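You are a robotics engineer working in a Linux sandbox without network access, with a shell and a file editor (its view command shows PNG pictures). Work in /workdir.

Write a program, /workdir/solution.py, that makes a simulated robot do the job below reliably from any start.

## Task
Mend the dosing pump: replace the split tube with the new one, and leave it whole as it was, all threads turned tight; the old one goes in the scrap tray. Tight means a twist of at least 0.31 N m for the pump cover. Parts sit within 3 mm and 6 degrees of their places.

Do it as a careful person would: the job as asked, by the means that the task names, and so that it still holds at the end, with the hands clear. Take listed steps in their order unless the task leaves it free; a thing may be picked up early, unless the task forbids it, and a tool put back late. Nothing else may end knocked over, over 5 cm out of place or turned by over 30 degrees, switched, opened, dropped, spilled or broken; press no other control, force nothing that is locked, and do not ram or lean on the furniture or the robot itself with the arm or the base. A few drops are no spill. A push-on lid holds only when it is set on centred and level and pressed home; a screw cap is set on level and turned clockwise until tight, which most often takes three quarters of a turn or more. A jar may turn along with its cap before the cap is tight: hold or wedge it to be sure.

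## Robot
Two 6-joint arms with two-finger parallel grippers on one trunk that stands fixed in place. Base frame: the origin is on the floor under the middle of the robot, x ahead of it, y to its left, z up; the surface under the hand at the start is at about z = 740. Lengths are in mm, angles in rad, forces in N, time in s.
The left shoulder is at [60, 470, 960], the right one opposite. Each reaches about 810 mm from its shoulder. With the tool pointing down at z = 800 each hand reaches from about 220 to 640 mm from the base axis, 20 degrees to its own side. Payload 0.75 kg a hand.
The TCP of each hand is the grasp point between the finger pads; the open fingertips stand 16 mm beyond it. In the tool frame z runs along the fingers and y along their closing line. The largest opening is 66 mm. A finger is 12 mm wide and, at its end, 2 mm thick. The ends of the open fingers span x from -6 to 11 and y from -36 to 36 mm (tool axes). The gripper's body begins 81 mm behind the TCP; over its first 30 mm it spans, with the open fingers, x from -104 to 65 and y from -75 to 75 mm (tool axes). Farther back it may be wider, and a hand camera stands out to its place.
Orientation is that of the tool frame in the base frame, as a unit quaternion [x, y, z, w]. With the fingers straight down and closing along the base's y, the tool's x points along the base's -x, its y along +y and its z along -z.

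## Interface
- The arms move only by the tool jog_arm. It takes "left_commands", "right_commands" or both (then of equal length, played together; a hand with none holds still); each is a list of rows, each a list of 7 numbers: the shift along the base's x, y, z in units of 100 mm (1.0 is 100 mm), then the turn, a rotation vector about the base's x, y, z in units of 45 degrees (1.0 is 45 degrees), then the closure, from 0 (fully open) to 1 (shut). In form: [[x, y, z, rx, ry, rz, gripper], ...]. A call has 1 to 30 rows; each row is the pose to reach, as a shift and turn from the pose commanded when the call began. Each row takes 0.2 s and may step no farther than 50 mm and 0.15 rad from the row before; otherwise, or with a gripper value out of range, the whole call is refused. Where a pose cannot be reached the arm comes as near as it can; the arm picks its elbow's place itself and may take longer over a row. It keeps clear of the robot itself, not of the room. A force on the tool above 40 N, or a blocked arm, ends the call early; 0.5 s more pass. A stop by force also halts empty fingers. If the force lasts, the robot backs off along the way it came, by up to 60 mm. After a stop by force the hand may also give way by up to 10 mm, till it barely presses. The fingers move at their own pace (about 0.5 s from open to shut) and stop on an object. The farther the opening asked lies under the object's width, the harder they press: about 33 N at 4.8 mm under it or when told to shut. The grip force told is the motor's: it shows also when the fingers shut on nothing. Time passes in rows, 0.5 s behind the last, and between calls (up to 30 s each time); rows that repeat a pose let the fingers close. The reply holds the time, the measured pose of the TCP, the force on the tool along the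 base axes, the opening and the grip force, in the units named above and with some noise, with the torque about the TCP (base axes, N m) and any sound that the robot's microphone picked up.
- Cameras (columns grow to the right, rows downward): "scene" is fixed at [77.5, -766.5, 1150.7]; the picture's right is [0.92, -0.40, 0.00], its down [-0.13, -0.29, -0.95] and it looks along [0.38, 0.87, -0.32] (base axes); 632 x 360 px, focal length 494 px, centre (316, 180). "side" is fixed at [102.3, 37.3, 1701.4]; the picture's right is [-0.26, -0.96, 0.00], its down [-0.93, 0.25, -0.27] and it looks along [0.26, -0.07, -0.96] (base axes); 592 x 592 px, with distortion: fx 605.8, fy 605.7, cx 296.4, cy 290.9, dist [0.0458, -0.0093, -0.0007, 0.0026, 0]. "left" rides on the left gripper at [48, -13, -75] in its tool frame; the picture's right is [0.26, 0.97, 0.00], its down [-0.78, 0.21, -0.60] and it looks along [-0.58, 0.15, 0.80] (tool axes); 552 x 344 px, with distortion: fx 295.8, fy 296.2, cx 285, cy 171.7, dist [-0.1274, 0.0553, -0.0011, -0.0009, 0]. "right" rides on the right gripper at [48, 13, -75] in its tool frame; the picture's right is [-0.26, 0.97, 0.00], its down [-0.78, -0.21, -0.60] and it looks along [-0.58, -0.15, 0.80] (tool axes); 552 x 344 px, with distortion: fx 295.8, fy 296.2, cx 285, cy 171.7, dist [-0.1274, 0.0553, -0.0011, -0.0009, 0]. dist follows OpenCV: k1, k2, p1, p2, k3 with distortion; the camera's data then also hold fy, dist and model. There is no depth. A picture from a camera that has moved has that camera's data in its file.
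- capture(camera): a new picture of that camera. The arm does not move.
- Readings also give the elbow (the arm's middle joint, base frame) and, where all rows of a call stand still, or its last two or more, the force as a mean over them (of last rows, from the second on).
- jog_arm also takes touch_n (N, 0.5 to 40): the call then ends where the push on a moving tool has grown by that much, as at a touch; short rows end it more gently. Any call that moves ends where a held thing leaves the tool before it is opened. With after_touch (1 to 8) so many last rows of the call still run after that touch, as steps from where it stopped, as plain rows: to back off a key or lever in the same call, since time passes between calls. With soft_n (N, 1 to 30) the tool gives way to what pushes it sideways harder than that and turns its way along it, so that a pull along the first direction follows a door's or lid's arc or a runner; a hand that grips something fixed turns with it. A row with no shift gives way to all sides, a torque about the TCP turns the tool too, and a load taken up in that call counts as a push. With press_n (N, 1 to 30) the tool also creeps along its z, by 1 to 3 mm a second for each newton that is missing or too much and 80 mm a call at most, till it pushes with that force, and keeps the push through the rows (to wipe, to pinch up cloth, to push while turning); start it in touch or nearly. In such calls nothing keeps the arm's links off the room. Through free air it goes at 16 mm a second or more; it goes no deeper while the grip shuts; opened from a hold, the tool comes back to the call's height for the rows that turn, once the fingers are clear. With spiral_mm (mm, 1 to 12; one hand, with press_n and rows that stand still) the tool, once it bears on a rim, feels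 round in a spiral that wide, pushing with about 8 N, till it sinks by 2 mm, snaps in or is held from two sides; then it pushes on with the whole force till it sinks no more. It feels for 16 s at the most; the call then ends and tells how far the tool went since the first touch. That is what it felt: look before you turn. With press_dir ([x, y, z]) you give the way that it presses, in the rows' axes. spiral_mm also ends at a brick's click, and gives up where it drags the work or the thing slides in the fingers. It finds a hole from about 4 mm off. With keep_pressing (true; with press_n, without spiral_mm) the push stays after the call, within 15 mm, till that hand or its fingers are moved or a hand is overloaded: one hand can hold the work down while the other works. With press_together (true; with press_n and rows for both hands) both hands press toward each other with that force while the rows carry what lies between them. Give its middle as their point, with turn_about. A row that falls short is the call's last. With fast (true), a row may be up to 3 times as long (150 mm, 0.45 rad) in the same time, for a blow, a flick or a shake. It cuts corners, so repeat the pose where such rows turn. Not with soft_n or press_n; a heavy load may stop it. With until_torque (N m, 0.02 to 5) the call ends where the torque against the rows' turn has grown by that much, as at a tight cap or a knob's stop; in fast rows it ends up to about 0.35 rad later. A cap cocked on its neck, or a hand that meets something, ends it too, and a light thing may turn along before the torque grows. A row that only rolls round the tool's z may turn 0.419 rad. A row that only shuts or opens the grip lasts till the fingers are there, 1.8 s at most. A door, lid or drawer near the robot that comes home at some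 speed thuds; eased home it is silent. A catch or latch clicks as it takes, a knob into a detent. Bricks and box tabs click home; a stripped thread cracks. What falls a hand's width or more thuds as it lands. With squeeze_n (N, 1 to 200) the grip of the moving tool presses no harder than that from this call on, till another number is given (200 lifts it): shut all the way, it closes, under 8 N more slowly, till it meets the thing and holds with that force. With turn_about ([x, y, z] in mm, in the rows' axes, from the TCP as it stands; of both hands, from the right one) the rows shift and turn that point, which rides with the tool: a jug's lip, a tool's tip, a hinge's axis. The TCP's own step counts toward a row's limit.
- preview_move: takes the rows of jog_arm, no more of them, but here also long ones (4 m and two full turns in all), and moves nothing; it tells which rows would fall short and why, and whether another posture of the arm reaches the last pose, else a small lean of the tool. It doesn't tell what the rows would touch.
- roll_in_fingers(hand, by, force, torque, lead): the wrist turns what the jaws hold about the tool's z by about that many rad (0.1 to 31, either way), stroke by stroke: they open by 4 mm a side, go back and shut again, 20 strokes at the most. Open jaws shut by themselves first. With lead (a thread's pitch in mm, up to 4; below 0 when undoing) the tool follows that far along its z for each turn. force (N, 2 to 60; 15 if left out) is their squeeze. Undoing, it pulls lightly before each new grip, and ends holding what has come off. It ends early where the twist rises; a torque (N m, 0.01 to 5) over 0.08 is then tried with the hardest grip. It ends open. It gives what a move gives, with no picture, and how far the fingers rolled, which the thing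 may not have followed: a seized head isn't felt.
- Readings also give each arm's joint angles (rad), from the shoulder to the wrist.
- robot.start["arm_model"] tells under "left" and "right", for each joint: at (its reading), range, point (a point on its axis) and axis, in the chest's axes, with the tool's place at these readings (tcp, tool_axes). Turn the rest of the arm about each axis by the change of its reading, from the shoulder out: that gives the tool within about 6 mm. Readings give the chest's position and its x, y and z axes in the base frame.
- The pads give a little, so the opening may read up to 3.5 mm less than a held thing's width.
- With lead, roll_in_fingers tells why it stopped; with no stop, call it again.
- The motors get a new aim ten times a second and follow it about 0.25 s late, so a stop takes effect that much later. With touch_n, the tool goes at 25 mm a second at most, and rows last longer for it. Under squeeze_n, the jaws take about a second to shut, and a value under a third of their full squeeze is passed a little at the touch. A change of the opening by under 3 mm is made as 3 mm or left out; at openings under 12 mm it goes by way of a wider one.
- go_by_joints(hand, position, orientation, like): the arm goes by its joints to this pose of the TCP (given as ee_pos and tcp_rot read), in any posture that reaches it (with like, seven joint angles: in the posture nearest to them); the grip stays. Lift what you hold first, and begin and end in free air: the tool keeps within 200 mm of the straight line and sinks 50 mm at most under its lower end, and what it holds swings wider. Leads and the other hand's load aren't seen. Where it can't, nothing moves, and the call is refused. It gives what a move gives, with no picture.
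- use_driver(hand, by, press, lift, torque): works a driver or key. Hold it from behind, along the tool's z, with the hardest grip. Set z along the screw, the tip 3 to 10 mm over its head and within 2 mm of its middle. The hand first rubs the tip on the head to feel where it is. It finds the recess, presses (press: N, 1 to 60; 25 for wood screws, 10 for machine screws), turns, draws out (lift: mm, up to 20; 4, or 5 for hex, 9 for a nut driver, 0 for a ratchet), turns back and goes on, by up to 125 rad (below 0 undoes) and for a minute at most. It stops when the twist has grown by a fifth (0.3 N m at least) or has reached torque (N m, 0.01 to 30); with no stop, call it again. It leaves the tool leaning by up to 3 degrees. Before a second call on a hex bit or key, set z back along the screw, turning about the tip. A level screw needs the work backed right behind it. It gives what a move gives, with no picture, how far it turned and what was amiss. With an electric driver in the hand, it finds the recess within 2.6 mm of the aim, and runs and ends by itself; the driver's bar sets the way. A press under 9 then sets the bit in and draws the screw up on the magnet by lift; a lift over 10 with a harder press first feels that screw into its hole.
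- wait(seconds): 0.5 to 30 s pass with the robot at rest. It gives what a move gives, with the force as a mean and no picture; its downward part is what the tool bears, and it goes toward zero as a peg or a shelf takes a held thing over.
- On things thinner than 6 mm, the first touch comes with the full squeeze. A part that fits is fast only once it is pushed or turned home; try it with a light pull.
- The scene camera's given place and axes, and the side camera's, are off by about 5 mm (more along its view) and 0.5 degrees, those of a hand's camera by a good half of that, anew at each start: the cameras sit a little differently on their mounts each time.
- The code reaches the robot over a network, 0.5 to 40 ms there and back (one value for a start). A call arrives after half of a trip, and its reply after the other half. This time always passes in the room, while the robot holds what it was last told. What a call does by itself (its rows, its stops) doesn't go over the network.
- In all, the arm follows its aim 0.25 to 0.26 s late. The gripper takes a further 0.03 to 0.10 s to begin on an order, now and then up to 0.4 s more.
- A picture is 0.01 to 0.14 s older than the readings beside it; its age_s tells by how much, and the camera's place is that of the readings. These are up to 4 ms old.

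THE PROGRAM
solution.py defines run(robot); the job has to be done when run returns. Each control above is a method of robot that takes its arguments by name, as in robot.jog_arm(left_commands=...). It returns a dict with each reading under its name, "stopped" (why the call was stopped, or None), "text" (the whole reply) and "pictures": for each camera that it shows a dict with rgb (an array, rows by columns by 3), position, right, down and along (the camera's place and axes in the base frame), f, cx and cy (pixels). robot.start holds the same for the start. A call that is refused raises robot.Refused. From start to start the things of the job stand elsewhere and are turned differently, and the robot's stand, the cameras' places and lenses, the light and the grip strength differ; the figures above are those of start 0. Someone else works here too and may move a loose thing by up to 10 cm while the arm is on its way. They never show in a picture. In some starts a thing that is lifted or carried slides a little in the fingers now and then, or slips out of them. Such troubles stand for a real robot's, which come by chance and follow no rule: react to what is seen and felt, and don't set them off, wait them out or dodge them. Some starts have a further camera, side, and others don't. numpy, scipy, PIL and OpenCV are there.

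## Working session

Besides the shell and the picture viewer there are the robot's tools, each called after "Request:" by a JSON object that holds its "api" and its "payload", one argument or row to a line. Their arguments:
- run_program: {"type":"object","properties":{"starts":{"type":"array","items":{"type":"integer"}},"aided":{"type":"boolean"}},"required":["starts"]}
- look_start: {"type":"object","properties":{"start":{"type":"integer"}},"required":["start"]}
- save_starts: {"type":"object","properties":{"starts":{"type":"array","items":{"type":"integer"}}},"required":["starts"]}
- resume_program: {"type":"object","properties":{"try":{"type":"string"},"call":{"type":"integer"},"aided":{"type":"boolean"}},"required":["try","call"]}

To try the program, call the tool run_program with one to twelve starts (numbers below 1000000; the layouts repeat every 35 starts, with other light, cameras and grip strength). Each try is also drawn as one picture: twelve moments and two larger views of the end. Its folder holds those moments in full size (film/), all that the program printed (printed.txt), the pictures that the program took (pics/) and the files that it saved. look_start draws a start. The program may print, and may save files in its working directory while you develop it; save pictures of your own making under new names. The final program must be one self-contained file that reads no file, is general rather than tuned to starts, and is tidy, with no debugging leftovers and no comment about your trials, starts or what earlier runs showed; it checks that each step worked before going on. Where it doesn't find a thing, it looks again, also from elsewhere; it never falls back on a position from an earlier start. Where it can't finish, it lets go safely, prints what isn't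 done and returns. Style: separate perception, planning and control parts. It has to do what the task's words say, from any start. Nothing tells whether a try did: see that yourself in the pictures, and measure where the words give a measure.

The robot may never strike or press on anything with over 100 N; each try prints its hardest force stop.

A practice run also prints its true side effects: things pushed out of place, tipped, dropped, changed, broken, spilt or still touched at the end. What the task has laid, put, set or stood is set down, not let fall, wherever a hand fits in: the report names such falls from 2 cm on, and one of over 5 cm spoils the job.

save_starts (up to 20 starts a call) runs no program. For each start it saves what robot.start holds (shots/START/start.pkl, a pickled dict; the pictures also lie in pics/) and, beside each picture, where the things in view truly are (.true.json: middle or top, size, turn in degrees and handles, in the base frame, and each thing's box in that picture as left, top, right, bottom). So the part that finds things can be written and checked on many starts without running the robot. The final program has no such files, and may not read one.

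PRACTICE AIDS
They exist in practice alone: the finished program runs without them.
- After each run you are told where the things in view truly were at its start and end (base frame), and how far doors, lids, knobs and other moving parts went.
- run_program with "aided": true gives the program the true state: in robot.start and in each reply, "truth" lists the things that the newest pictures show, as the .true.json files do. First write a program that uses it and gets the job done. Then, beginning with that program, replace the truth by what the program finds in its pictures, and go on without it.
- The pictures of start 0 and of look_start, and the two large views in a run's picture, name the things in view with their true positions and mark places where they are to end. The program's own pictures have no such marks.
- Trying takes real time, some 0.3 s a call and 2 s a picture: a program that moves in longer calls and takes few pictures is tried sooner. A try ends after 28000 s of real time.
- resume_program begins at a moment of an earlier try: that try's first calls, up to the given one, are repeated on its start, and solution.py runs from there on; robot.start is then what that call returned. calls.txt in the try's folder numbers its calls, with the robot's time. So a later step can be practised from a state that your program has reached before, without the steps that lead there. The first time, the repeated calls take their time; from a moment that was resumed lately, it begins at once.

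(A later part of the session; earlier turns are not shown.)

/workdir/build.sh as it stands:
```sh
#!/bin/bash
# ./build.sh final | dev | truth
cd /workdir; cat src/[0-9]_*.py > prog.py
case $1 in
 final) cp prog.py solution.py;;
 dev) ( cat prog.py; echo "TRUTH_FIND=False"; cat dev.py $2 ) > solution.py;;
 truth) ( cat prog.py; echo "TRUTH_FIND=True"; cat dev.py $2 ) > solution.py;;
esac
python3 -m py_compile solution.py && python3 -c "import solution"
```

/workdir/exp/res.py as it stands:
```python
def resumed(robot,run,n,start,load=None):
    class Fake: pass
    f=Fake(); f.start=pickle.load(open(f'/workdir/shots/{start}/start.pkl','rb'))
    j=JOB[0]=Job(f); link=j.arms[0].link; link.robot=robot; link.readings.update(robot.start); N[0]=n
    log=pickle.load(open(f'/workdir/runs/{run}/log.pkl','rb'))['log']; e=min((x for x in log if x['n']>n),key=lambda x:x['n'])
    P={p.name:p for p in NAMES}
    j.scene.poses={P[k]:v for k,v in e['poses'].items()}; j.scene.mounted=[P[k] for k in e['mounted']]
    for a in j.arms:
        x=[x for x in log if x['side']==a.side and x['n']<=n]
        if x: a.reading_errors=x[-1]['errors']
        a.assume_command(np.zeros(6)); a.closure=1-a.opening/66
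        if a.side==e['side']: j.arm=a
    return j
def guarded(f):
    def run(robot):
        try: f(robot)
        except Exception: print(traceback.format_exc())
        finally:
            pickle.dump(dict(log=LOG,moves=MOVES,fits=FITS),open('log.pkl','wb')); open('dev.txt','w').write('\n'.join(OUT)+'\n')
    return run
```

```bash
cd /workdir && cat src/2_perception.py
```

```text
# =============================================================================
# Perception
# =============================================================================

def tints(shades):
    return shades[..., 1:] / (shades[..., :1] + 0.15)


# A shade is: brightness, yellow against blue, red against green.
OPPONENT = np.array([(1 / 3, 1 / 3, 1 / 3), (0.5, 0.5, -1), (1, -1, 0)])
SHADES = COLOURS @ OPPONENT.T
TINTS = tints(SHADES)

# How an outline is fitted: how far edges are sought in each round (px), and
# how far the pose is expected to be off (x, y, z and the turns about them).
Search = namedtuple("Search", "reaches spread")
WIDE = Search((22, 15, 10, 7, 5, 3, 2.5), (30, 30, 30, 0.05, 0.05, 0.15))
ASKEW = Search(WIDE.reaches, (30, 30, 30, 0.2, 0.2, 0.15))
NEAR = Search((10, 7, 5, 3, 2.5), (3, 3, 3, 0.006, 0.006, 0.03))
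STEADY = Search(NEAR.reaches, (3, 3, 0.5, 0.003, 0.003, 0.02))
NUDGED = Search(WIDE.reaches, (10, 10, 0.5, 0.003, 0.003, 0.08))
CENTRED = Search(WIDE.reaches, (1, 1, 0.3, 0.003, 0.003, 0.2))
LEVEL = Search(WIDE.reaches, (30, 30, 10, 0.005, 0.005, 0.15))
HUNG = Search((14, 10, 7, 4, 3), (1, 1, 1, 0.03, 0.05, 0.1))
HELD = Search((26, 18, 12, 8, 5, 3, 2.5), (8, 0.7, 8, 0.01, 0.12, 0.02))
HELD_FAST = Search(HELD.reaches, (8, 0.7, 8, 0.005, 0.005, 0.02))

# The grid on which the table is searched.
CELL = 3.0
TABLE_GRID = np.stack(np.meshgrid(np.arange(150, 720, CELL), np.arange(-570, 570, CELL)), -1)
YAWS = np.radians(np.arange(0, 360, 9))

Outline = namedtuple("Outline", "points normals inner outer")
Fit = namedtuple("Fit", "pose edges share colour")


class Picture:
    """A picture freed of its colour cast, with its camera and the fingers in it."""

    def __init__(self, data, camera=None, fingers=()):
        self.camera, self.fingers = camera, list(fingers)
        self.focal = np.array([data["f"], data.get("fy", data["f"])])
        self.centre = np.array([data["cx"], data["cy"]])
        self.distortion = np.array(data.get("dist", np.zeros(5)), float)
        rgb = np.asarray(data["rgb"], np.float32)
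        self.size = np.array(rgb.shape[1::-1])
        smooth = cv2.GaussianBlur(rgb, (0, 0), 1.2)[::2, ::2].reshape(-1, 3)
        low, high = smooth.min(1), smooth.max(1)
        greys = smooth[(low > 45) & (high < 248) & (low > 0.68 * high)]
        cast = np.ones(3)
        if len(greys) > 100:
            greys = greys[greys.mean(1) >= np.median(greys.mean(1))]
            cast = np.median(greys / greys.mean(1, keepdims=True), axis=0)
        white = np.percentile(smooth.mean(1), 93) + 1
        self.shades = (np.minimum(rgb / cast, 255 / cast.max()) / white @ OPPONENT.T).astype(np.float32)
        self.uncovered = np.ones(rgb.shape[:2], np.float32)
        for shape, m in self.fingers:
            self.cover(shape, m)

    def cover(self, shape, m):
        """Marks the pixels that a convex body hides."""
        corners = self.pixels(flat(apply(m, shape.points))).clip(-3000, 3000).astype(np.int32)
        cv2.fillConvexPoly(self.uncovered, cv2.convexHull(corners), 0)

    def pixels(self, xy):
        """Where points of the plane at depth 1 appear."""
        x, y = xy[..., 0], xy[..., 1]
        k1, k2, p1, p2, k3 = self.distortion
        r2 = np.minimum(x * x + y * y, 2.5)
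        radial = 1 + r2 * (k1 + r2 * (k2 + r2 * k3))
        bent = np.stack([x * radial + 2 * p1 * x * y + p2 * (r2 + 2 * x * x),
                         y * radial + 2 * p2 * x * y + p1 * (r2 + 2 * y * y)], -1)
        return bent * self.focal + self.centre

    def contains(self, xy):
        pixels = self.pixels(xy)
        return ((pixels > 4) & (pixels < self.size - 5)).all(-1)

    def sample(self, image, xy):
        pixels = self.pixels(xy).astype(np.float32)
        return cv2.remap(image, pixels[..., 0], pixels[..., 1], cv2.INTER_LINEAR,
                         borderMode=cv2.BORDER_REPLICATE)

    def read(self, image, points):
        """An image's values at a grid of points in the base frame; 0 where they are hidden."""
        xy = flat(apply(inverse(self.camera), points))
        return self.sample(np.float32(image * self.uncovered), xy) * self.contains(xy)

    def shows(self, part, m):
        """Whether most of a part would be in view."""
        lattice = part.middle + part.size * np.array(list(product(np.linspace(-0.5, 0.5, 5), repeat=3)))
        return self.read(1, apply(m, lattice)[None]).mean() > 0.7


def likeness(shades, material):
    """How much shades look like a material, from 0 to 1. A strong colour is known mainly by its hue."""
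    strength, seen = length(TINTS[material]), tints(shades)
    seen = seen / np.maximum(length(seen) / np.maximum(strength, 0.7), 1)[..., None]
    light = (shades[..., 0] - SHADES[material, 0]) / (0.1 + 0.2 * SHADES[material, 0]) / (1 + 2 * strength ** 2)
    tint = length(seen - TINTS[material]) / (0.035 + 0.25 * strength)
    return np.exp(-0.5 * (light ** 2 + tint ** 2))


def flat(points):
    """Points in the camera's frame, projected on the plane at depth 1."""
    return points[..., :2] / np.maximum(points[..., 2:], 1e-3)


def render(bodies, xy):
    """Depth and material seen along rays; bodies are (shape, pose in the camera's frame)."""
    rays = np.c_[xy, np.ones(len(xy))]
    depth, material = np.full(len(rays), np.inf), np.full(len(rays), WHITE)
    for shape, m in bodies:
        back = inverse(m)
        reach, stuff = shape.cast(back[:3, 3], rays @ back[:3, :3].T)
        nearer = reach < depth
        depth[nearer], material[nearer] = reach[nearer], stuff[nearer]
    return depth, material


def silhouette(picture, shape, m):
    """Points every few pixels round each solid of a shape, with outward normals and materials."""
    sight = unit(inverse(m)[:3, 3] - shape.edge_ends.mean(1))
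    front = np.einsum("efk,ek->ef", shape.edge_normals, sight) > shape.gloss
    ends = apply(m, shape.edge_ends)
    rim = (front[:, 0] != front[:, 1]) & (ends[..., 2] > 8).all(1)
    a, b, solid = ends[rim, 0], ends[rim, 1], shape.edge_solid[rim]
    along = flat(b) - flat(a)
    size = length(along) * picture.focal[0] + 1e-9
    marks = np.arange(1.5, size.sum(), 3.0)
    edge = np.searchsorted(np.cumsum(size), marks)
    t = 1 - (np.cumsum(size)[edge] - marks) / size[edge]
    a, b, solid = a[edge], b[edge], solid[edge]
    t = t * a[:, 2] / (t * a[:, 2] + (1 - t) * b[:, 2])
    points = a + t[:, None] * (b - a)
    normals = unit(along[edge, ::-1] * (1, -1))
    normals *= np.sign(((flat(points) - flat(apply(m, shape.centres[solid]))) * normals).sum(1))[:, None]
    shown = picture.contains(flat(points))
    return points[shown], normals[shown], shape.materials[solid[shown]]


def visible_outline(picture, bodies, others):
    """The part of the bodies' outline that is in view and has another material beside it."""
    points, normals, inner = map(np.concatenate, zip(*(silhouette(picture, *body) for body in bodies)))
    beside = np.vstack([flat(points) + normals * step / picture.focal[0] for step in (-3, -0.3, 1, 3)])
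    depth, material = (values.reshape(4, -1) for values in render(bodies + others, beside))
    keep = (material[1] == inner) & (depth[1] > points[:, 2] - 6)
    keep &= (material[2] != inner) & (depth[2] > points[:, 2] - 4) & (material[3] == material[2])
    keep &= (inner == FINGER) | ((material[0] != FINGER) & (material[2] != FINGER))
    return Outline(points[keep], normals[keep], inner[keep], material[2, keep])


def find_edges(picture, outline, reach):
    """How far outside each point of an outline the picture has a fitting edge (px), and how clearly."""
    steps = np.arange(-reach - 1.5, reach + 1.6, 0.5)
    across = flat(outline.points)[:, None] + steps[:, None] * outline.normals[:, None] / picture.focal[0]
    along = outline.normals[:, None, ::-1] * (1, -1) / picture.focal[0]
    profile = sum(picture.sample(picture.shades, across + k * along) for k in (-1, 0, 1)) / 3
    change = (profile[:, :-4] + profile[:, 1:-3] - profile[:, 3:-1] - profile[:, 4:]) / 2
    level = (profile[:, :-4, 0] + profile[:, 4:, 0]) / 2 + 0.15
    tint = TINTS[outline.inner] - TINTS[outline.outer]
    contrast = length(tint)[:, None]
    colour = np.einsum("ijk,ik->ij", change[..., 1:], tint / np.maximum(contrast, 0.18) ** 2)
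    light = change[..., 0] * np.sign(SHADES[outline.inner, :1] - SHADES[outline.outer, :1])
    strength = (colour + np.maximum(light, -0.6 * light) * np.where(contrast > 0.1, 0.5, 1)) / level
    own = TINTS[outline.inner][:, None]
    alike = np.exp(-0.5 * (length(tints(profile) - own) / (0.15 + 0.4 * length(own))) ** 2)
    beyond = np.pad(alike[:, 7:], ((0, 0), (0, 3)), mode="edge")
    strength *= alike[:, :-4] * (1 - 0.8 * beyond * (np.minimum(length(own), 1.5 * contrast) > 0.5))
    steps = steps[3:-3]
    before, here, after = strength[:, :-2], strength[:, 1:-1], strength[:, 2:]
    peaks = np.where((here >= before) & (here > after), here, 0)
    best = np.arange(len(peaks)), (peaks * np.exp(-0.5 * (steps / (0.9 * reach)) ** 2)).argmax(1)
    bend = np.minimum(before[best] - 2 * here[best] + after[best], -1e-6)
    offsets = steps[best[1]] + 0.25 * np.clip((before[best] - after[best]) / bend, -2, 2)
    return offsets, np.clip((peaks[best] - 0.04) / 0.2, 0, 1)


def fit_outline(picture, group, guess, others, search, frame=None, blur=0.6):
    """Moves a group of (shape, offset) from a guessed pose till its outline lies on the picture's edges.

    All poses are in the camera's frame; the search's spread counts along and about the given frame.
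    blur is how far a true edge may lie off the outline (px).
    """
    frame = guess if frame is None else frame
    prior = np.diag(1 / np.square(search.spread))
    shift, m = np.zeros(6), guess
    for reach in search.reaches:
        outline = visible_outline(picture, [(shape, m @ offset) for shape, offset in group], others)
        if len(outline.points) < 15:
            return Fit(m, 0, 0.0, 0.0)
        offsets, clarity = find_edges(picture, outline, reach)
        slope = np.c_[outline.normals, -(outline.normals * flat(outline.points)).sum(1)]
        slope *= picture.focal[0] / outline.points[:, 2:]
        lever = np.cross(outline.points - apply(frame, shift[:3]), slope)
        jacobian = np.c_[slope @ frame[:3, :3], lever @ frame[:3, :3]]
        step = np.zeros(6)
        for scale in np.geomspace(reach, max(blur, reach / 5), 8):
            weights = clarity / (1 + ((offsets - jacobian @ step) / scale) ** 2) ** 2 * (1.25 / reach) ** 2
            step = np.linalg.solve(jacobian.T * weights @ jacobian + prior,
                                   jacobian.T * weights @ offsets - prior @ shift)
        shift += step
        m = frame @ pose(shift[:3], turn(shift[3:])) @ inverse(frame) @ guess
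    matched = (np.abs(offsets - jacobian @ step) < blur + 0.6) & (clarity > 0.2)
    inside = flat(outline.points) + (jacobian @ step - 2.5)[:, None] * outline.normals / picture.focal[0]
    colour = likeness(picture.sample(picture.shades, inside[None])[0], outline.inner)
    return Fit(m, len(matched), matched.mean(), colour.mean())


def table_grid(height):
    return np.dstack([TABLE_GRID, np.full(TABLE_GRID.shape[:2], height)])


def top_view(group):
    """A group's surface from above, as layers of (material, height, mask that sets it against its surround)."""
    steps = np.arange(-40, 41) * CELL
    above = pose((0, 0, 1e4), np.diag([1.0, -1.0, -1.0]))
    rays = np.stack(np.meshgrid(steps, -steps), -1).reshape(-1, 2) / 1e4
    depth, material = (values.reshape(81, 81) for values in render([(s, above @ m) for s, m in group], rays))
    layers = []
    for stuff, storey in product(set(material.flat) - {WHITE}, range(6)):
        cells = (material == stuff) & (np.round((1e4 - depth) / 14) == storey)
        beside = (cv2.dilate(np.uint8(cells), np.ones((7, 7))) > 0) & (material != stuff)
        if cells.sum() > 25:
            layers.append((stuff, 1e4 - np.median(depth[cells]), cells / cells.sum() - beside / max(beside.sum(), 1)))
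    return layers


def match_colours(picture, group, height):
    """The few upright poses at a height where the picture has most nearly the colours of a group."""
    shades = cv2.GaussianBlur(picture.shades, (0, 0), 1.0)
    scores = np.zeros(YAWS.shape + TABLE_GRID.shape[:2], np.float32)
    for material, above, mask in top_view(group):
        plan = picture.read(likeness(shades, material), table_grid(height + above))
        for score, yaw in zip(scores, YAWS):
            turned = cv2.warpAffine(mask, cv2.getRotationMatrix2D((40, 40), -np.degrees(yaw), 1), mask.shape)
            score += cv2.filter2D(plan, -1, turned, borderType=cv2.BORDER_CONSTANT)
    peaks = np.argwhere((scores == maximum_filter(scores, (5, 15, 15), mode="wrap")) & (scores > 0.6 * scores.max()))
    peaks = sorted(peaks, key=lambda peak: -scores[tuple(peak)])[:6]
    return [upright((*TABLE_GRID[row, column], height), YAWS[yaw]) for yaw, row, column in peaks]


def bare_table(picture):
    """The cells of the table's grid in which the picture shows neither edges nor colour."""
    shades = cv2.GaussianBlur(picture.shades, (0, 0), 1.2)
    slope = np.hypot(*np.gradient(np.log(shades[..., 0] + 0.15)))
    coloured = length(tints(shades)) > 0.15
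    busy = binary_propagation(coloured | (slope > 0.07), mask=coloured | (slope > 0.028))
    return picture.read(cv2.erode(np.uint8(~busy), np.ones((3, 3))), table_grid(TABLE_Z + 3)) > 0.9


def calibrate_mount(data, nominal, opening):
    """The hand camera's pose in the tool's frame, from how it sees the fingers."""
    picture, tool = Picture(data), inverse(nominal)
    blades = placed_fingers(BLADES, np.eye(4), opening)
    for reaches in ((30, 24, 18, 12), (8, 5, 3, 3)):
        search = Search(reaches, (4, 4, 4, 0.006, 0.006, 0.006))
        fit = fit_outline(picture, blades, tool, placed_fingers(KNUCKLES, tool, opening), search)
        tool = fit.pose
    return inverse(tool) if fit.share > 0.4 else nominal


def turned_to_pins(picture, rotor, others):
    """The rotor's pose turned about its axis so that its two pins lie on the pale spots of the disc."""
    angles = np.radians(np.arange(-90, 270, 3))
    circle = apply(rotor, np.c_[18 * np.cos(angles), 18 * np.sin(angles), np.full(len(angles), 18.3)])
    shown = picture.contains(flat(circle))
    shown &= render([(ROTOR.shape, rotor)] + others, flat(circle))[0] > circle[:, 2] - 2
    shades = picture.sample(picture.shades, flat(circle)[None])[0]
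    yellow = np.where(shown, tints(shades)[:, 0], 0)
    pale = np.where(shown, np.minimum(np.roll(yellow, 5), np.roll(yellow, -5)) - yellow, 0).clip(0)
    score = (pale + np.roll(pale, 1) + np.roll(pale, -1)).reshape(2, -1).sum(0)
    return rotor @ lifted(0, angles[score.argmax()]) if score.max() > 0.25 else rotor


class Scene:
    """Where the parts were last seen. The mounted ones sit in the pump and move with it."""

    def __init__(self):
        self.poses = {}
        self.mounted = [OLD_TUBE, ROTOR, COVER]

    def group(self, part):
        """The parts that move with a part, with their poses in its frame."""
        members = [part] + (self.mounted if part is PUMP else [])
        return {member: inverse(self.poses[part]) @ self.poses[member] if part in self.poses else np.eye(4)
                for member in members}

    def put(self, part, m):
        self.poses.update({member: rigid(m @ offset) for member, offset in self.group(part).items()})

    def unmount(self, *parts):
        self.mounted = [part for part in self.mounted if part not in parts]

    def in_pump(self, part):
        return inverse(self.poses[PUMP]) @ self.poses[part]

    def is_on_pump(self, part, within=10):
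        x, y, z = self.in_pump(part)[:3, 3]
        return np.hypot(x, y) < within and abs(z) < 25

    def has_stayed(self, part, before):
        return length(apply(before, part.middle) - apply(self.poses[part], part.middle)) < 25

    def is_inside_pump(self, part, m):
        middle = apply(inverse(self.poses.get(PUMP, np.eye(4))) @ m, [part.middle])
        return part is not PUMP and PUMP.shape.clearance(middle) < -10

    def is_scrapped(self, part):
        points = apply(inverse(self.poses[SCRAP_TRAY]) @ self.poses[part], part.shape.points)
        return (np.abs(points) < SCRAP_TRAY.shape.points.max(0) + (3, 3, 20)).all()

    def top_of(self, part):
        return apply(self.poses[part], part.shape.points)[:, 2].max()

    def fit(self, picture, part, guess, search, frame=None):
        view, group = inverse(picture.camera), self.group(part)
        others = picture.fingers + [(other.shape, view @ m) for other, m in self.poses.items() if other not in group]
        if part is PUMP and COVER in group:
            others.append((COVER.shape, view @ guess @ group.pop(COVER)))
        bodies = [(member.shape, offset) for member, offset in group.items()]
        frame = view @ (guess if frame is None else frame)
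        fit = fit_outline(picture, bodies, view @ guess, others, search, frame, part.blur)
        if part is COVER and fit.share < 0.85:
            matt = fit_outline(picture, [(MATT_WING, np.eye(4))], view @ guess, others, search, frame, part.blur)
            fit = matt if matt.share > fit.share else fit
        if part is ROTOR:
            fit = fit_outline(picture, bodies, turned_to_pins(picture, fit.pose, others), others, NEAR)
        return fit._replace(pose=picture.camera @ fit.pose)

    def accept(self, part, fits, share=None):
        """Takes the first fit that shows the part, or a later one that is clearly better.

        Shadows falsify colours, so a better outline makes up for a wrong colour.
        """
        share = share or part.proof
        fits = [fit for fit in fits if fit.edges >= 30 and fit.share > share + 0.15 * (fit.colour < 0.12)]

        def merit(fit):
            shown = min(1, 2 * fit.edges / max(other.edges for other in fits))
            return shown * (fit.share + 0.3 * fit.colour) + 0.08 * (fit is fits[0]) - 0.15 * tilt_of(fit.pose)

        if fits:
            m = max(fits, key=merit).pose
            self.put(part, facing(m, self.poses.get(part, m)) if part.twofold else m)
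        return bool(fits)

    def fits_near(self, picture, part, guess):
        if part in (PUMP, SCRAP_TRAY, PACK):
            return [self.fit(picture, part, guess, WIDE)]
        level = pivoted(guess, -lean_and_yaw(guess)[0], apply(guess, part.middle))
        return [self.fit(picture, part, level, LEVEL), self.fit(picture, part, guess, ASKEW)]

    def fits_anywhere(self, picture, part):
        group = [(member.shape, offset) for member, offset in self.group(part).items()]
        heights = [TRAY_Z - part.foot]
        if part in self.poses and self.poses[part][2, 3] > heights[0] + 30:
            heights.append(PUMP_Z + 5)
        guesses = [guess for height in heights for guess in match_colours(picture, group, height)]
        fits = [fit for guess in guesses if picture.shows(part, guess) for fit in self.fits_near(picture, part, guess)]
        return [fit for fit in fits
                if fit.share > part.proof + 0.07 and fit.colour > 0.12 and not self.is_inside_pump(part, fit.pose)]

    def find(self, picture, part):
        """Seeks a part where it was last seen, and in the whole picture unless it plainly is there."""
        fits = self.fits_near(picture, part, self.poses[part]) if part in self.poses else []
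        if not any(fit.share > part.proof + 0.27 and fit.edges > 50 and fit.colour > 0.25 for fit in fits):
            fits += self.fits_anywhere(picture, part)
        return self.accept(part, fits)

    def find_cover_on_pump(self, picture, wound):
        """Seeks the cover level on its thread; one that is hardly wound on may lie in another pose on the pump."""
        height = THREAD_START * np.clip(1 - wound / THREAD_TURN, 0, 1)
        guess = self.poses[PUMP] @ lifted(height, yaw_of(self.in_pump(COVER)))
        return (self.accept(COVER, [self.fit(picture, COVER, guess, CENTRED)], share=0.6 if wound > 0.6 else 0.85)
                or self.find(picture, COVER) and self.is_on_pump(COVER))

    def refine(self, picture, part):
        """Measures a part that was just seen from about the same place."""
        fits = [self.fit(picture, part, self.poses[part], STEADY if part is COVER else NEAR)]
        if fits[0].share < 0.6:
            fits += self.fits_near(picture, part, self.poses[part])
        return self.accept(part, fits, share=0.45)

    def refine_pump(self, picture):
        """Measures the pump under a held part, which hides much of it."""
        fits = [self.fit(picture, PUMP, self.poses[PUMP], STEADY)]
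        if fits[0].share < PUMP.proof:
            fits.append(self.fit(picture, PUMP, self.poses[PUMP], NUDGED))
        return self.accept(PUMP, fits, share=0.24)

    def refine_held(self, picture, part, tool):
        """Measures a part in the fingers. The narrow wing shows only large tilts of the cover."""
        searches = (HELD_FAST, HELD) if part is COVER else (HELD,)
        return self.accept(part, [self.fit(picture, part, self.poses[part], search, tool) for search in searches])

    def hangs_on_rotor(self, picture, tube):
        """Whether the tube is seen under the raised rotor rather than down in the pump."""
        up = self.fit(picture, tube, facing(self.poses[ROTOR], self.poses[PUMP]), HUNG)
        down = self.fit(picture, tube, self.poses[PUMP] @ lifted(2), HUNG)
        return up.share * up.colour > down.share * down.colour

    def room(self, picture):
        """How far each cell of the table's grid lies from all that is seen or known to be there."""
        bare = np.uint8(bare_table(picture))
        for part, m in self.poses.items():
            cells = (apply(m, part.bulk)[:, :2] - TABLE_GRID[0, 0]) / CELL
            cv2.fillConvexPoly(bare, cv2.convexHull(np.int32(cells.round())), 0)
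        return cv2.distanceTransform(np.pad(bare, 1), cv2.DIST_L2, 5)[1:-1, 1:-1] * CELL
```

```bash
cd /workdir && ./build.sh final && cp solution.py final_v2.py && grep -n "pickle\|open(\|truth" solution.py; awk 'length>120' solution.py | wc -l
```

```text
1184:    def open(self, width=FULL_OPENING):
1243:            arm.open()
1352:        arm.open(part.opening)
1390:        arm.open(arm.load.opening)
1495:            self.arm.open()
1657:            arm.open(min(max(arm.opening, 34), FULL_OPENING))
0
```

Request:
{"api": "run_program", "payload": {
  "starts": [152,153,154,155,156,157,158,159,160,161,162,163]
}}

```text
start 152: the program ran to its end; ended at 464 s after 313 calls; force stops 0; side effects: none; picture: runs/054_start152/film.png
truly, at the start (base frame, mm): dosing pump middle [424.0, -17.0, 789.0], turned -104.0 degrees; new tube middle [399.0, 127.0, 760.0], turned -94.0 degrees; pump rotor middle [438.0, -21.0, 825.0], turned -104.0 degrees; pump cover middle [438.0, -21.0, 849.0], turned -104.0 degrees; split tube middle [412.0, -14.0, 822.0], turned -104.0 degrees; scrap tray top [432.0, -184.0, 749.0], turned -94.0 degrees; service tray middle [454.0, -37.0, 748.0], turned -94.0 degrees; scrap tray middle [432.0, -184.0, 760.0], turned -94.0 degrees
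truly, at the end (base frame, mm): dosing pump middle [425.0, -17.0, 789.0], turned -105.0 degrees; new tube middle [415.0, -14.0, 822.0], turned -105.0 degrees; pump rotor middle [439.0, -21.0, 825.0], turned -106.0 degrees; pump cover middle [440.0, -21.0, 850.0], turned -107.0 degrees; split tube middle [436.0, -183.0, 764.0], turned -95.0 degrees; scrap tray top [433.0, -184.0, 749.0], turned -94.0 degrees; blue coupling middle [411.0, -441.0, 748.0], turned 0.0 degrees; scrap tray middle [433.0, -184.0, 760.0], turned -94.0 degrees; red coupling middle [368.0, -551.0, 748.0], turned 0.0 degrees; red coupling middle [497.0, -431.0, 748.0], turned 0.0 degrees; black plug middle [325.0, -583.0, 748.0], turned 180.0 degrees; detergent pack middle [614.0, -454.0, 822.0], turned -90.0 degrees; blue coupling middle [454.0, -601.0, 748.0], turned 0.0 degrees; rinse aid pack middle [614.0, -555.0, 822.0], turned -90.0 degrees
Done: find the parts.
Done: take the cover off.
Done: take the rotor out.
Done: put the split tube in the scrap tray.
Done: fit the new tube.
Done: fit the rotor.
Done: screw the cover on tight.

start 153: the program ran to its end; ended at 479 s after 317 calls; force stops 0; side effects: none; picture: runs/054_start153/film.png
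truly, at the start (base frame, mm): dosing pump middle [390.0, 31.0, 789.0], turned -101.0 degrees; new tube middle [467.0, 174.0, 760.0], turned -96.0 degrees; pump rotor middle [405.0, 28.0, 825.0], turned -101.0 degrees; pump cover middle [405.0, 28.0, 849.0], turned -101.0 degrees; split tube middle [378.0, 33.0, 822.0], turned -101.0 degrees; scrap tray top [392.0, -137.0, 749.0], turned -90.0 degrees; scrap tray middle [392.0, -137.0, 760.0], turned -90.0 degrees; service tray middle [403.0, 11.0, 748.0], turned -90.0 degrees; blue coupling middle [361.0, -391.0, 748.0], turned 0.0 degrees; red coupling middle [447.0, -381.0, 748.0], turned 0.0 degrees; detergent pack middle [565.0, -404.0, 822.0], turned -90.0 degrees
truly, at the end (base frame, mm): dosing pump middle [388.0, 28.0, 789.0], turned -104.0 degrees; new tube middle [378.0, 30.0, 822.0], turned -103.0 degrees; pump rotor middle [402.0, 25.0, 825.0], turned -109.0 degrees; pump cover middle [402.0, 25.0, 850.0], turned -98.0 degrees; split tube middle [393.0, -141.0, 764.0], turned -90.0 degrees; scrap tray top [393.0, -138.0, 749.0], turned -90.0 degrees; blue coupling middle [361.0, -391.0, 748.0], turned 0.0 degrees; red coupling middle [447.0, -381.0, 748.0], turned 0.0 degrees; red coupling middle [318.0, -501.0, 748.0], turned 0.0 degrees; detergent pack middle [565.0, -404.0, 822.0], turned -90.0 degrees; black plug middle [275.0, -533.0, 748.0], turned -180.0 degrees; blue coupling middle [404.0, -551.0, 748.0], turned 0.0 degrees; scrap tray middle [393.0, -138.0, 760.0], turned -90.0 degrees; rinse aid pack middle [565.0, -505.0, 822.0], turned -90.0 degrees; blue hose middle [362.0, -625.0, 744.0]; red hose middle [447.0, -615.0, 744.0]
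Done: find the parts.
Done: take the cover off.
Done: take the rotor out.
Done: put the split tube in the scrap tray.
Done: fit the new tube.
Setback: the rotor slipped out of the fingers.
Done: fit the rotor.
Done: screw the cover on tight.

start 154: the program ran to its end; ended at 476 s after 339 calls; force stops 0; side effects: none; picture: runs/054_start154/film.png
truly, at the start (base frame, mm): dosing pump middle [428.0, 22.0, 789.0], turned -85.0 degrees; new tube middle [334.0, 134.0, 760.0], turned -86.0 degrees; pump rotor middle [443.0, 23.0, 825.0], turned -85.0 degrees; pump cover middle [443.0, 23.0, 849.0], turned -85.0 degrees; split tube middle [416.0, 21.0, 822.0], turned -85.0 degrees; scrap tray top [412.0, -170.0, 749.0], turned -86.0 degrees; scrap tray middle [412.0, -170.0, 760.0], turned -86.0 degrees; service tray middle [412.0, -21.0, 748.0], turned -86.0 degrees; blue coupling middle [361.0, -391.0, 748.0], turned 0.0 degrees; red coupling middle [447.0, -381.0, 748.0], turned 0.0 degrees; detergent pack middle [565.0, -404.0, 822.0], turned -90.0 degrees; pump leaflet middle [730.0, -5.0, 873.0], turned -85.0 degrees; red coupling middle [318.0, -501.0, 748.0], turned 0.0 degrees
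truly, at the end (base frame, mm): dosing pump middle [433.0, 19.0, 789.0], turned -85.0 degrees; new tube middle [423.0, 18.0, 822.0], turned -85.0 degrees; pump rotor middle [448.0, 21.0, 825.0], turned -84.0 degrees; pump cover middle [448.0, 21.0, 850.0], turned -84.0 degrees; split tube middle [412.0, -172.0, 764.0], turned -87.0 degrees; scrap tray top [413.0, -171.0, 749.0], turned -86.0 degrees; blue coupling middle [361.0, -391.0, 748.0], turned 0.0 degrees; red coupling middle [318.0, -501.0, 748.0], turned 0.0 degrees; red coupling middle [447.0, -381.0, 748.0], turned 0.0 degrees; black plug middle [275.0, -533.0, 748.0], turned -180.0 degrees; detergent pack middle [565.0, -404.0, 822.0], turned -90.0 degrees; scrap tray middle [413.0, -171.0, 760.0], turned -86.0 degrees; blue coupling middle [404.0, -551.0, 748.0], turned 0.0 degrees; rinse aid pack middle [565.0, -505.0, 822.0], turned -90.0 degrees; blue hose middle [362.0, -625.0, 744.0]; red hose middle [447.0, -615.0, 744.0]
Done: find the parts.
Done: take the cover off.
Done: take the rotor out.
Done: put the split tube in the scrap tray.
Done: fit the new tube.
Done: fit the rotor.
Done: screw the cover on tight.

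start 155: the program ran to its end; ended at 473 s after 338 calls; force stops 0; side effects: none; picture: runs/054_start155/film.png
truly, at the start (base frame, mm): dosing pump middle [501.0, -83.0, 789.0], turned -78.0 degrees; new tube middle [397.0, 52.0, 760.0], turned -90.0 degrees; pump rotor middle [515.0, -80.0, 825.0], turned -78.0 degrees; pump cover middle [515.0, -80.0, 849.0], turned -78.0 degrees; split tube middle [489.0, -86.0, 822.0], turned -78.0 degrees; scrap tray top [455.0, -255.0, 749.0], turned -90.0 degrees; scrap tray middle [455.0, -255.0, 760.0], turned -90.0 degrees; service tray middle [465.0, -107.0, 748.0], turned -90.0 degrees
truly, at the end (base frame, mm): dosing pump middle [502.0, -82.0, 789.0], turned -78.0 degrees; new tube middle [491.0, -84.0, 822.0], turned -78.0 degrees; pump rotor middle [516.0, -79.0, 825.0], turned -78.0 degrees; pump cover middle [516.0, -79.0, 849.0], turned -85.0 degrees; split tube middle [456.0, -255.0, 764.0], turned -91.0 degrees; scrap tray top [456.0, -255.0, 749.0], turned -90.0 degrees; scrap tray middle [456.0, -255.0, 760.0], turned -90.0 degrees; blue coupling middle [411.0, -491.0, 748.0], turned 0.0 degrees; red coupling middle [497.0, -481.0, 748.0], turned 0.0 degrees; red coupling middle [368.0, -601.0, 748.0], turned 0.0 degrees; detergent pack middle [614.0, -505.0, 822.0], turned -90.0 degrees; black plug middle [325.0, -633.0, 748.0], turned 180.0 degrees; service tray middle [465.0, -107.0, 748.0], turned -90.0 degrees
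Done: find the parts.
Done: take the cover off.
Done: take the rotor out.
Done: put the split tube in the scrap tray.
Done: fit the new tube.
Done: fit the rotor.
Done: screw the cover on tight.

start 156: the program ran to its end; ended at 464 s after 315 calls; force stops 0; side effects: none; picture: runs/054_start156/film.png
truly, at the start (base frame, mm): dosing pump middle [459.0, 163.0, 789.0], turned -97.0 degrees; new tube middle [385.0, 291.0, 760.0], turned -91.0 degrees; pump rotor middle [474.0, 161.0, 825.0], turned -97.0 degrees; pump cover middle [474.0, 161.0, 849.0], turned -97.0 degrees; split tube middle [447.0, 164.0, 822.0], turned -97.0 degrees; scrap tray top [435.0, -18.0, 749.0], turned -91.0 degrees; scrap tray middle [435.0, -18.0, 760.0], turned -91.0 degrees; service tray middle [449.0, 129.0, 748.0], turned -91.0 degrees; blue coupling middle [411.0, -291.0, 748.0], turned 0.0 degrees
truly, at the end (base frame, mm): dosing pump middle [460.0, 162.0, 789.0], turned -97.0 degrees; new tube middle [450.0, 162.0, 822.0], turned -96.0 degrees; pump rotor middle [475.0, 160.0, 825.0], turned -97.0 degrees; pump cover middle [475.0, 160.0, 850.0], turned -95.0 degrees; split tube middle [437.0, -22.0, 764.0], turned -90.0 degrees; scrap tray top [436.0, -19.0, 749.0], turned -91.0 degrees; red coupling middle [368.0, -401.0, 748.0], turned 0.0 degrees; black plug middle [325.0, -433.0, 748.0], turned -180.0 degrees; blue coupling middle [411.0, -291.0, 748.0], turned 0.0 degrees; blue coupling middle [454.0, -451.0, 748.0], turned 0.0 degrees; red coupling middle [497.0, -281.0, 748.0], turned 0.0 degrees; blue hose middle [412.0, -525.0, 744.0]; detergent pack middle [615.0, -304.0, 822.0], turned -90.0 degrees; rinse aid pack middle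 [615.0, -405.0, 822.0], turned -90.0 degrees; red hose middle [497.0, -515.0, 744.0]; service tray middle [450.0, 128.0, 748.0], turned -91.0 degrees
Done: find the parts.
Done: take the cover off.
Done: take the rotor out.
Done: put the split tube in the scrap tray.
Done: fit the new tube.
Done: fit the rotor.
Done: screw the cover on tight.

start 157: the program ran to its end; ended at 447 s after 315 calls; force stops 0; side effects: none; picture: runs/054_start157/film.png
truly, at the start (base frame, mm): dosing pump middle [405.0, 26.0, 789.0], turned -73.0 degrees; new tube middle [376.0, 162.0, 760.0], turned -88.0 degrees; pump rotor middle [420.0, 31.0, 825.0], turned -73.0 degrees; pump cover middle [420.0, 31.0, 849.0], turned -73.0 degrees; split tube middle [394.0, 23.0, 822.0], turned -73.0 degrees; scrap tray top [443.0, -144.0, 749.0], turned -88.0 degrees; scrap tray middle [443.0, -144.0, 760.0], turned -88.0 degrees; service tray middle [449.0, 5.0, 748.0], turned -88.0 degrees
truly, at the end (base frame, mm): dosing pump middle [406.0, 24.0, 789.0], turned -71.0 degrees; new tube middle [396.0, 21.0, 822.0], turned -72.0 degrees; pump rotor middle [420.0, 29.0, 825.0], turned -70.0 degrees; pump cover middle [420.0, 28.0, 850.0], turned -71.0 degrees; split tube middle [446.0, -146.0, 764.0], turned -89.0 degrees; scrap tray top [444.0, -145.0, 749.0], turned -88.0 degrees; blue coupling middle [411.0, -441.0, 748.0], turned 0.0 degrees; red coupling middle [368.0, -551.0, 748.0], turned 0.0 degrees; red coupling middle [497.0, -431.0, 748.0], turned 0.0 degrees; scrap tray middle [444.0, -145.0, 760.0], turned -88.0 degrees; black plug middle [325.0, -583.0, 748.0], turned 180.0 degrees; detergent pack middle [614.0, -454.0, 822.0], turned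 -90.0 degrees; rinse aid pack middle [614.0, -555.0, 822.0], turned -90.0 degrees
Done: find the parts.
Done: take the cover off.
Done: take the rotor out.
Done: put the split tube in the scrap tray.
Done: fit the new tube.
Done: fit the rotor.
Done: screw the cover on tight.

start 158: the program ran to its end; ended at 531 s after 397 calls; force stops 0; side effects: none; picture: runs/054_start158/film.png
truly, at the start (base frame, mm): dosing pump middle [421.0, 28.0, 789.0], turned -70.0 degrees; new tube middle [393.0, 169.0, 760.0], turned -93.0 degrees; pump rotor middle [436.0, 33.0, 825.0], turned -70.0 degrees; pump cover middle [436.0, 33.0, 849.0], turned -70.0 degrees; split tube middle [410.0, 24.0, 822.0], turned -70.0 degrees; scrap tray top [432.0, -141.0, 749.0], turned -93.0 degrees; scrap tray middle [432.0, -141.0, 760.0], turned -93.0 degrees; service tray middle [451.0, 6.0, 748.0], turned -93.0 degrees; blue coupling middle [411.0, -391.0, 748.0], turned 0.0 degrees; red coupling middle [497.0, -381.0, 748.0], turned 0.0 degrees
truly, at the end (base frame, mm): dosing pump middle [422.0, 31.0, 789.0], turned -70.0 degrees; new tube middle [412.0, 28.0, 822.0], turned -71.0 degrees; pump rotor middle [436.0, 36.0, 825.0], turned -71.0 degrees; pump cover middle [436.0, 36.0, 850.0], turned -67.0 degrees; split tube middle [439.0, -142.0, 764.0], turned -94.0 degrees; scrap tray top [433.0, -142.0, 749.0], turned -93.0 degrees; blue coupling middle [411.0, -391.0, 748.0], turned 0.0 degrees; red coupling middle [368.0, -501.0, 748.0], turned 0.0 degrees; black plug middle [325.0, -533.0, 748.0], turned 180.0 degrees; red coupling middle [497.0, -381.0, 748.0], turned 0.0 degrees; scrap tray middle [433.0, -142.0, 760.0], turned -93.0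 degrees; blue coupling middle [454.0, -551.0, 748.0], turned 0.0 degrees; detergent pack middle [614.0, -404.0, 822.0], turned -90.0 degrees; rinse aid pack middle [614.0, -505.0, 822.0], turned -90.0 degrees; blue hose middle [412.0, -625.0, 744.0]; red hose middle [497.0, -615.0, 744.0]
Done: find the parts.
Done: take the cover off.
Done: take the rotor out.
Done: put the split tube in the scrap tray.
Done: fit the new tube.
Done: fit the rotor.
Setback: the cover does not sit in its place.
Done: screw the cover on tight.

start 159: the program ran to its end; ended at 511 s after 368 calls; force stops 0; side effects: none; picture: runs/054_start159/film.png
truly, at the start (base frame, mm): dosing pump middle [372.0, 53.0, 789.0], turned -91.0 degrees; new tube middle [350.0, 186.0, 760.0], turned -93.0 degrees; pump rotor middle [387.0, 52.0, 825.0], turned -91.0 degrees; pump cover middle [387.0, 52.0, 849.0], turned -91.0 degrees; split tube middle [360.0, 53.0, 822.0], turned -91.0 degrees; scrap tray top [389.0, -125.0, 749.0], turned -93.0 degrees; scrap tray middle [389.0, -125.0, 760.0], turned -93.0 degrees; service tray middle [408.0, 22.0, 748.0], turned -93.0 degrees; blue coupling middle [361.0, -391.0, 748.0], turned 0.0 degrees; pump leaflet middle [685.0, 109.0, 873.0], turned -89.0 degrees; detergent pack middle [564.0, -404.0, 822.0], turned -90.0 degrees
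truly, at the end (base frame, mm): dosing pump middle [369.0, 58.0, 789.0], turned -91.0 degrees; new tube middle [359.0, 58.0, 822.0], turned -91.0 degrees; pump rotor middle [384.0, 58.0, 825.0], turned -91.0 degrees; pump cover middle [384.0, 58.0, 850.0], turned -89.0 degrees; split tube middle [388.0, -132.0, 764.0], turned -94.0 degrees; scrap tray top [389.0, -126.0, 749.0], turned -93.0 degrees; blue coupling middle [361.0, -391.0, 748.0], turned 0.0 degrees; red coupling middle [318.0, -501.0, 748.0], turned 0.0 degrees; red coupling middle [447.0, -381.0, 748.0], turned 0.0 degrees; black plug middle [275.0, -533.0, 748.0], turned 180.0 degrees; detergent pack middle [564.0, -404.0, 822.0], turned -90.0 degrees; blue coupling middle [404.0, -551.0, 748.0], turned 0.0 degrees; rinse aid pack middle [564.0, -505.0, 822.0], turned -90.0 degrees; scrap tray middle [389.0, -126.0, 760.0], turned -93.0 degrees; blue hose middle [362.0, -625.0, 744.0]; red hose middle [447.0, -615.0, 744.0]
Done: find the parts.
Done: take the cover off.
Done: take the rotor out.
Done: put the split tube in the scrap tray.
Done: fit the new tube.
Done: fit the rotor.
Setback: the cover does not sit in its place.
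Done: screw the cover on tight.

start 160: the program ran to its end; ended at 431 s after 296 calls; force stops 1, the hardest at 40 N; side effects: none; picture: runs/054_start160/film.png
truly, at the start (base frame, mm): dosing pump middle [369.0, -96.0, 789.0], turned -95.0 degrees; new tube middle [343.0, 39.0, 760.0], turned -92.0 degrees; pump rotor middle [384.0, -97.0, 825.0], turned -95.0 degrees; pump cover middle [384.0, -97.0, 849.0], turned -95.0 degrees; split tube middle [357.0, -95.0, 822.0], turned -95.0 degrees; scrap tray top [387.0, -271.0, 749.0], turned -92.0 degrees; scrap tray middle [387.0, -271.0, 760.0], turned -92.0 degrees; service tray middle [403.0, -124.0, 748.0], turned -92.0 degrees; blue coupling middle [361.0, -491.0, 748.0], turned 0.0 degrees; red coupling middle [447.0, -481.0, 748.0], turned 0.0 degrees; detergent pack middle [564.0, -505.0, 822.0], turned -90.0 degrees; pump leaflet middle [705.0, -90.0, 873.0], turned -98.0 degrees; rinse aid pack middle [564.0, -606.0, 822.0], turned -90.0 degrees; red coupling middle [318.0, -601.0, 748.0], turned 0.0 degrees
truly, at the end (base frame, mm): dosing pump middle [369.0, -96.0, 789.0], turned -96.0 degrees; new tube middle [358.0, -95.0, 822.0], turned -96.0 degrees; pump rotor middle [384.0, -98.0, 825.0], turned -100.0 degrees; pump cover middle [384.0, -98.0, 850.0], turned -94.0 degrees; split tube middle [386.0, -274.0, 764.0], turned -93.0 degrees; scrap tray top [387.0, -271.0, 749.0], turned -92.0 degrees; scrap tray middle [387.0, -271.0, 760.0], turned -92.0 degrees; blue coupling middle [361.0, -491.0, 748.0], turned 0.0 degrees; red coupling middle [447.0, -481.0, 748.0], turned 0.0 degrees; detergent pack middle [564.0, -505.0, 822.0], turned -90.0 degrees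; service tray middle [404.0, -124.0, 748.0], turned -92.0 degrees; red coupling middle [318.0, -601.0, 748.0], turned 0.0 degrees; black plug middle [275.0, -633.0, 748.0], turned 180.0 degrees; rinse aid pack middle [564.0, -606.0, 822.0], turned -90.0 degrees; blue coupling middle [404.0, -651.0, 748.0], turned 0.0 degrees
Done: find the parts.
Done: take the cover off.
Done: take the rotor out.
Done: put the split tube in the scrap tray.
Done: fit the new tube.
Done: fit the rotor.
Done: screw the cover on tight.

start 161: the program ran to its end; ended at 445 s after 310 calls; force stops 0; side effects: none; picture: runs/054_start161/film.png
truly, at the start (base frame, mm): dosing pump middle [387.0, 2.0, 789.0], turned -84.0 degrees; new tube middle [345.0, 160.0, 760.0], turned -92.0 degrees; pump rotor middle [402.0, 4.0, 825.0], turned -84.0 degrees; pump cover middle [402.0, 4.0, 849.0], turned -84.0 degrees; split tube middle [375.0, 1.0, 822.0], turned -84.0 degrees; scrap tray top [390.0, -150.0, 749.0], turned -92.0 degrees; scrap tray middle [390.0, -150.0, 760.0], turned -92.0 degrees; service tray middle [406.0, -3.0, 748.0], turned -92.0 degrees; blue coupling middle [361.0, -391.0, 748.0], turned 0.0 degrees; red coupling middle [447.0, -381.0, 748.0], turned 0.0 degrees; detergent pack middle [564.0, -404.0, 822.0], turned -90.0 degrees; red coupling middle [318.0, -501.0, 748.0], turned 0.0 degrees; rinse aid pack middle [564.0, -505.0, 822.0], turned -90.0 degrees; pump leaflet middle [713.0, 58.0, 873.0], turned -102.0 degrees; blue coupling middle [404.0, -551.0, 748.0], turned 0.0 degrees; black plug middle [275.0, -533.0, 748.0], turned 180.0 degrees
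truly, at the end (base frame, mm): dosing pump middle [388.0, 1.0, 789.0], turned -83.0 degrees; new tube middle [377.0, -1.0, 822.0], turned -82.0 degrees; pump rotor middle [403.0, 2.0, 825.0], turned -85.0 degrees; pump cover middle [403.0, 2.0, 850.0], turned -84.0 degrees; split tube middle [390.0, -155.0, 764.0], turned -93.0 degrees; scrap tray top [391.0, -151.0, 749.0], turned -92.0 degrees; blue coupling middle [361.0, -391.0, 748.0], turned 0.0 degrees; red coupling middle [447.0, -381.0, 748.0], turned 0.0 degrees; red coupling middle [318.0, -501.0, 748.0], turned 0.0 degrees; detergent pack middle [564.0, -404.0, 822.0], turned -90.0 degrees; black plug middle [275.0, -533.0, 748.0], turned 180.0 degrees; scrap tray middle [391.0, -151.0, 760.0], turned -92.0 degrees; blue coupling middle [404.0, -551.0, 748.0], turned 0.0 degrees; rinse aid pack middle [564.0, -505.0, 822.0], turned -90.0 degrees; blue hose middle [362.0, -625.0, 744.0]; red hose middle [447.0, -615.0, 744.0]
Done: find the parts.
Done: take the cover off.
Done: take the rotor out.
Done: put the split tube in the scrap tray.
Done: fit the new tube.
Done: fit the rotor.
Done: screw the cover on tight.

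start 162: the program ran to its end; ended at 441 s after 313 calls; force stops 0; side effects: none; picture: runs/054_start162/film.png
truly, at the start (base frame, mm): dosing pump middle [368.0, 13.0, 789.0], turned -81.0 degrees; new tube middle [431.0, 155.0, 760.0], turned -77.0 degrees; pump rotor middle [383.0, 16.0, 825.0], turned -81.0 degrees; pump cover middle [383.0, 16.0, 849.0], turned -81.0 degrees; split tube middle [356.0, 11.0, 822.0], turned -81.0 degrees; scrap tray top [404.0, -166.0, 749.0], turned -86.0 degrees; scrap tray middle [404.0, -166.0, 760.0], turned -86.0 degrees; service tray middle [405.0, -17.0, 748.0], turned -86.0 degrees; blue coupling middle [361.0, -391.0, 748.0], turned 0.0 degrees; red coupling middle [447.0, -381.0, 748.0], turned 0.0 degrees; detergent pack middle [564.0, -404.0, 822.0], turned -90.0 degrees; pump leaflet middle [709.0, 17.0, 873.0], turned -90.0 degrees
truly, at the end (base frame, mm): dosing pump middle [370.0, 12.0, 789.0], turned -81.0 degrees; new tube middle [358.0, 10.0, 822.0], turned -81.0 degrees; pump rotor middle [385.0, 15.0, 825.0], turned -81.0 degrees; pump cover middle [385.0, 14.0, 850.0], turned -76.0 degrees; split tube middle [407.0, -170.0, 764.0], turned -87.0 degrees; scrap tray top [405.0, -167.0, 749.0], turned -86.0 degrees; blue coupling middle [361.0, -391.0, 748.0], turned 0.0 degrees; red coupling middle [447.0, -381.0, 748.0], turned 0.0 degrees; red coupling middle [318.0, -501.0, 748.0], turned 0.0 degrees; black plug middle [275.0, -533.0, 748.0], turned 180.0 degrees; detergent pack middle [564.0, -404.0, 822.0], turned -90.0 degrees; scrap tray middle [405.0, -167.0, 760.0], turned -86.0 degrees; blue coupling middle [404.0, -551.0, 748.0], turned 0.0 degrees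; rinse aid pack middle [564.0, -505.0, 822.0], turned -90.0 degrees; blue hose middle [362.0, -625.0, 744.0]; red hose middle [447.0, -615.0, 744.0]
Done: find the parts.
Done: take the cover off.
Done: take the rotor out.
Done: put the split tube in the scrap tray.
Done: fit the new tube.
Done: fit the rotor.
Done: screw the cover on tight.

start 163: the program ran to its end; ended at 555 s after 364 calls; force stops 0; side effects: none; picture: runs/054_start163/film.png
truly, at the start (base frame, mm): dosing pump middle [452.0, -26.0, 789.0], turned -87.0 degrees; new tube middle [388.0, 139.0, 760.0], turned 82.0 degrees; pump rotor middle [467.0, -25.0, 825.0], turned -87.0 degrees; pump cover middle [467.0, -25.0, 849.0], turned -87.0 degrees; split tube middle [440.0, -27.0, 822.0], turned -87.0 degrees; scrap tray top [390.0, -187.0, 749.0], turned -91.0 degrees; service tray middle [403.0, -40.0, 748.0], turned -91.0 degrees; scrap tray middle [390.0, -187.0, 760.0], turned -91.0 degrees; pump leaflet middle [684.0, -1.0, 873.0], turned -85.0 degrees; blue coupling middle [361.0, -391.0, 748.0], turned 0.0 degrees
truly, at the end (base frame, mm): dosing pump middle [448.0, -32.0, 789.0], turned -87.0 degrees; new tube middle [438.0, -33.0, 822.0], turned -86.0 degrees; pump rotor middle [463.0, -31.0, 825.0], turned -87.0 degrees; pump cover middle [463.0, -31.0, 850.0], turned 92.0 degrees; split tube middle [393.0, -189.0, 764.0], turned -92.0 degrees; scrap tray top [391.0, -187.0, 749.0], turned -91.0 degrees; blue coupling middle [361.0, -391.0, 748.0], turned 0.0 degrees; red coupling middle [318.0, -501.0, 748.0], turned 0.0 degrees; red coupling middle [447.0, -381.0, 748.0], turned 0.0 degrees; black plug middle [275.0, -533.0, 748.0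], turned 180.0 degrees; scrap tray middle [391.0, -187.0, 760.0], turned -91.0 degrees; detergent pack middle [564.0, -404.0, 822.0], turned -90.0 degrees; blue coupling middle [404.0, -551.0, 748.0], turned 0.0 degrees; rinse aid pack middle [564.0, -505.0, 822.0], turned -90.0 degrees; blue hose middle [362.0, -625.0, 744.0]; red hose middle [447.0, -615.0, 744.0]
Done: find the parts.
Done: take the cover off.
Done: take the rotor out.
Done: put the split tube in the scrap tray.
Done: fit the new tube.
Done: fit the rotor.
Done: screw the cover on tight.
```

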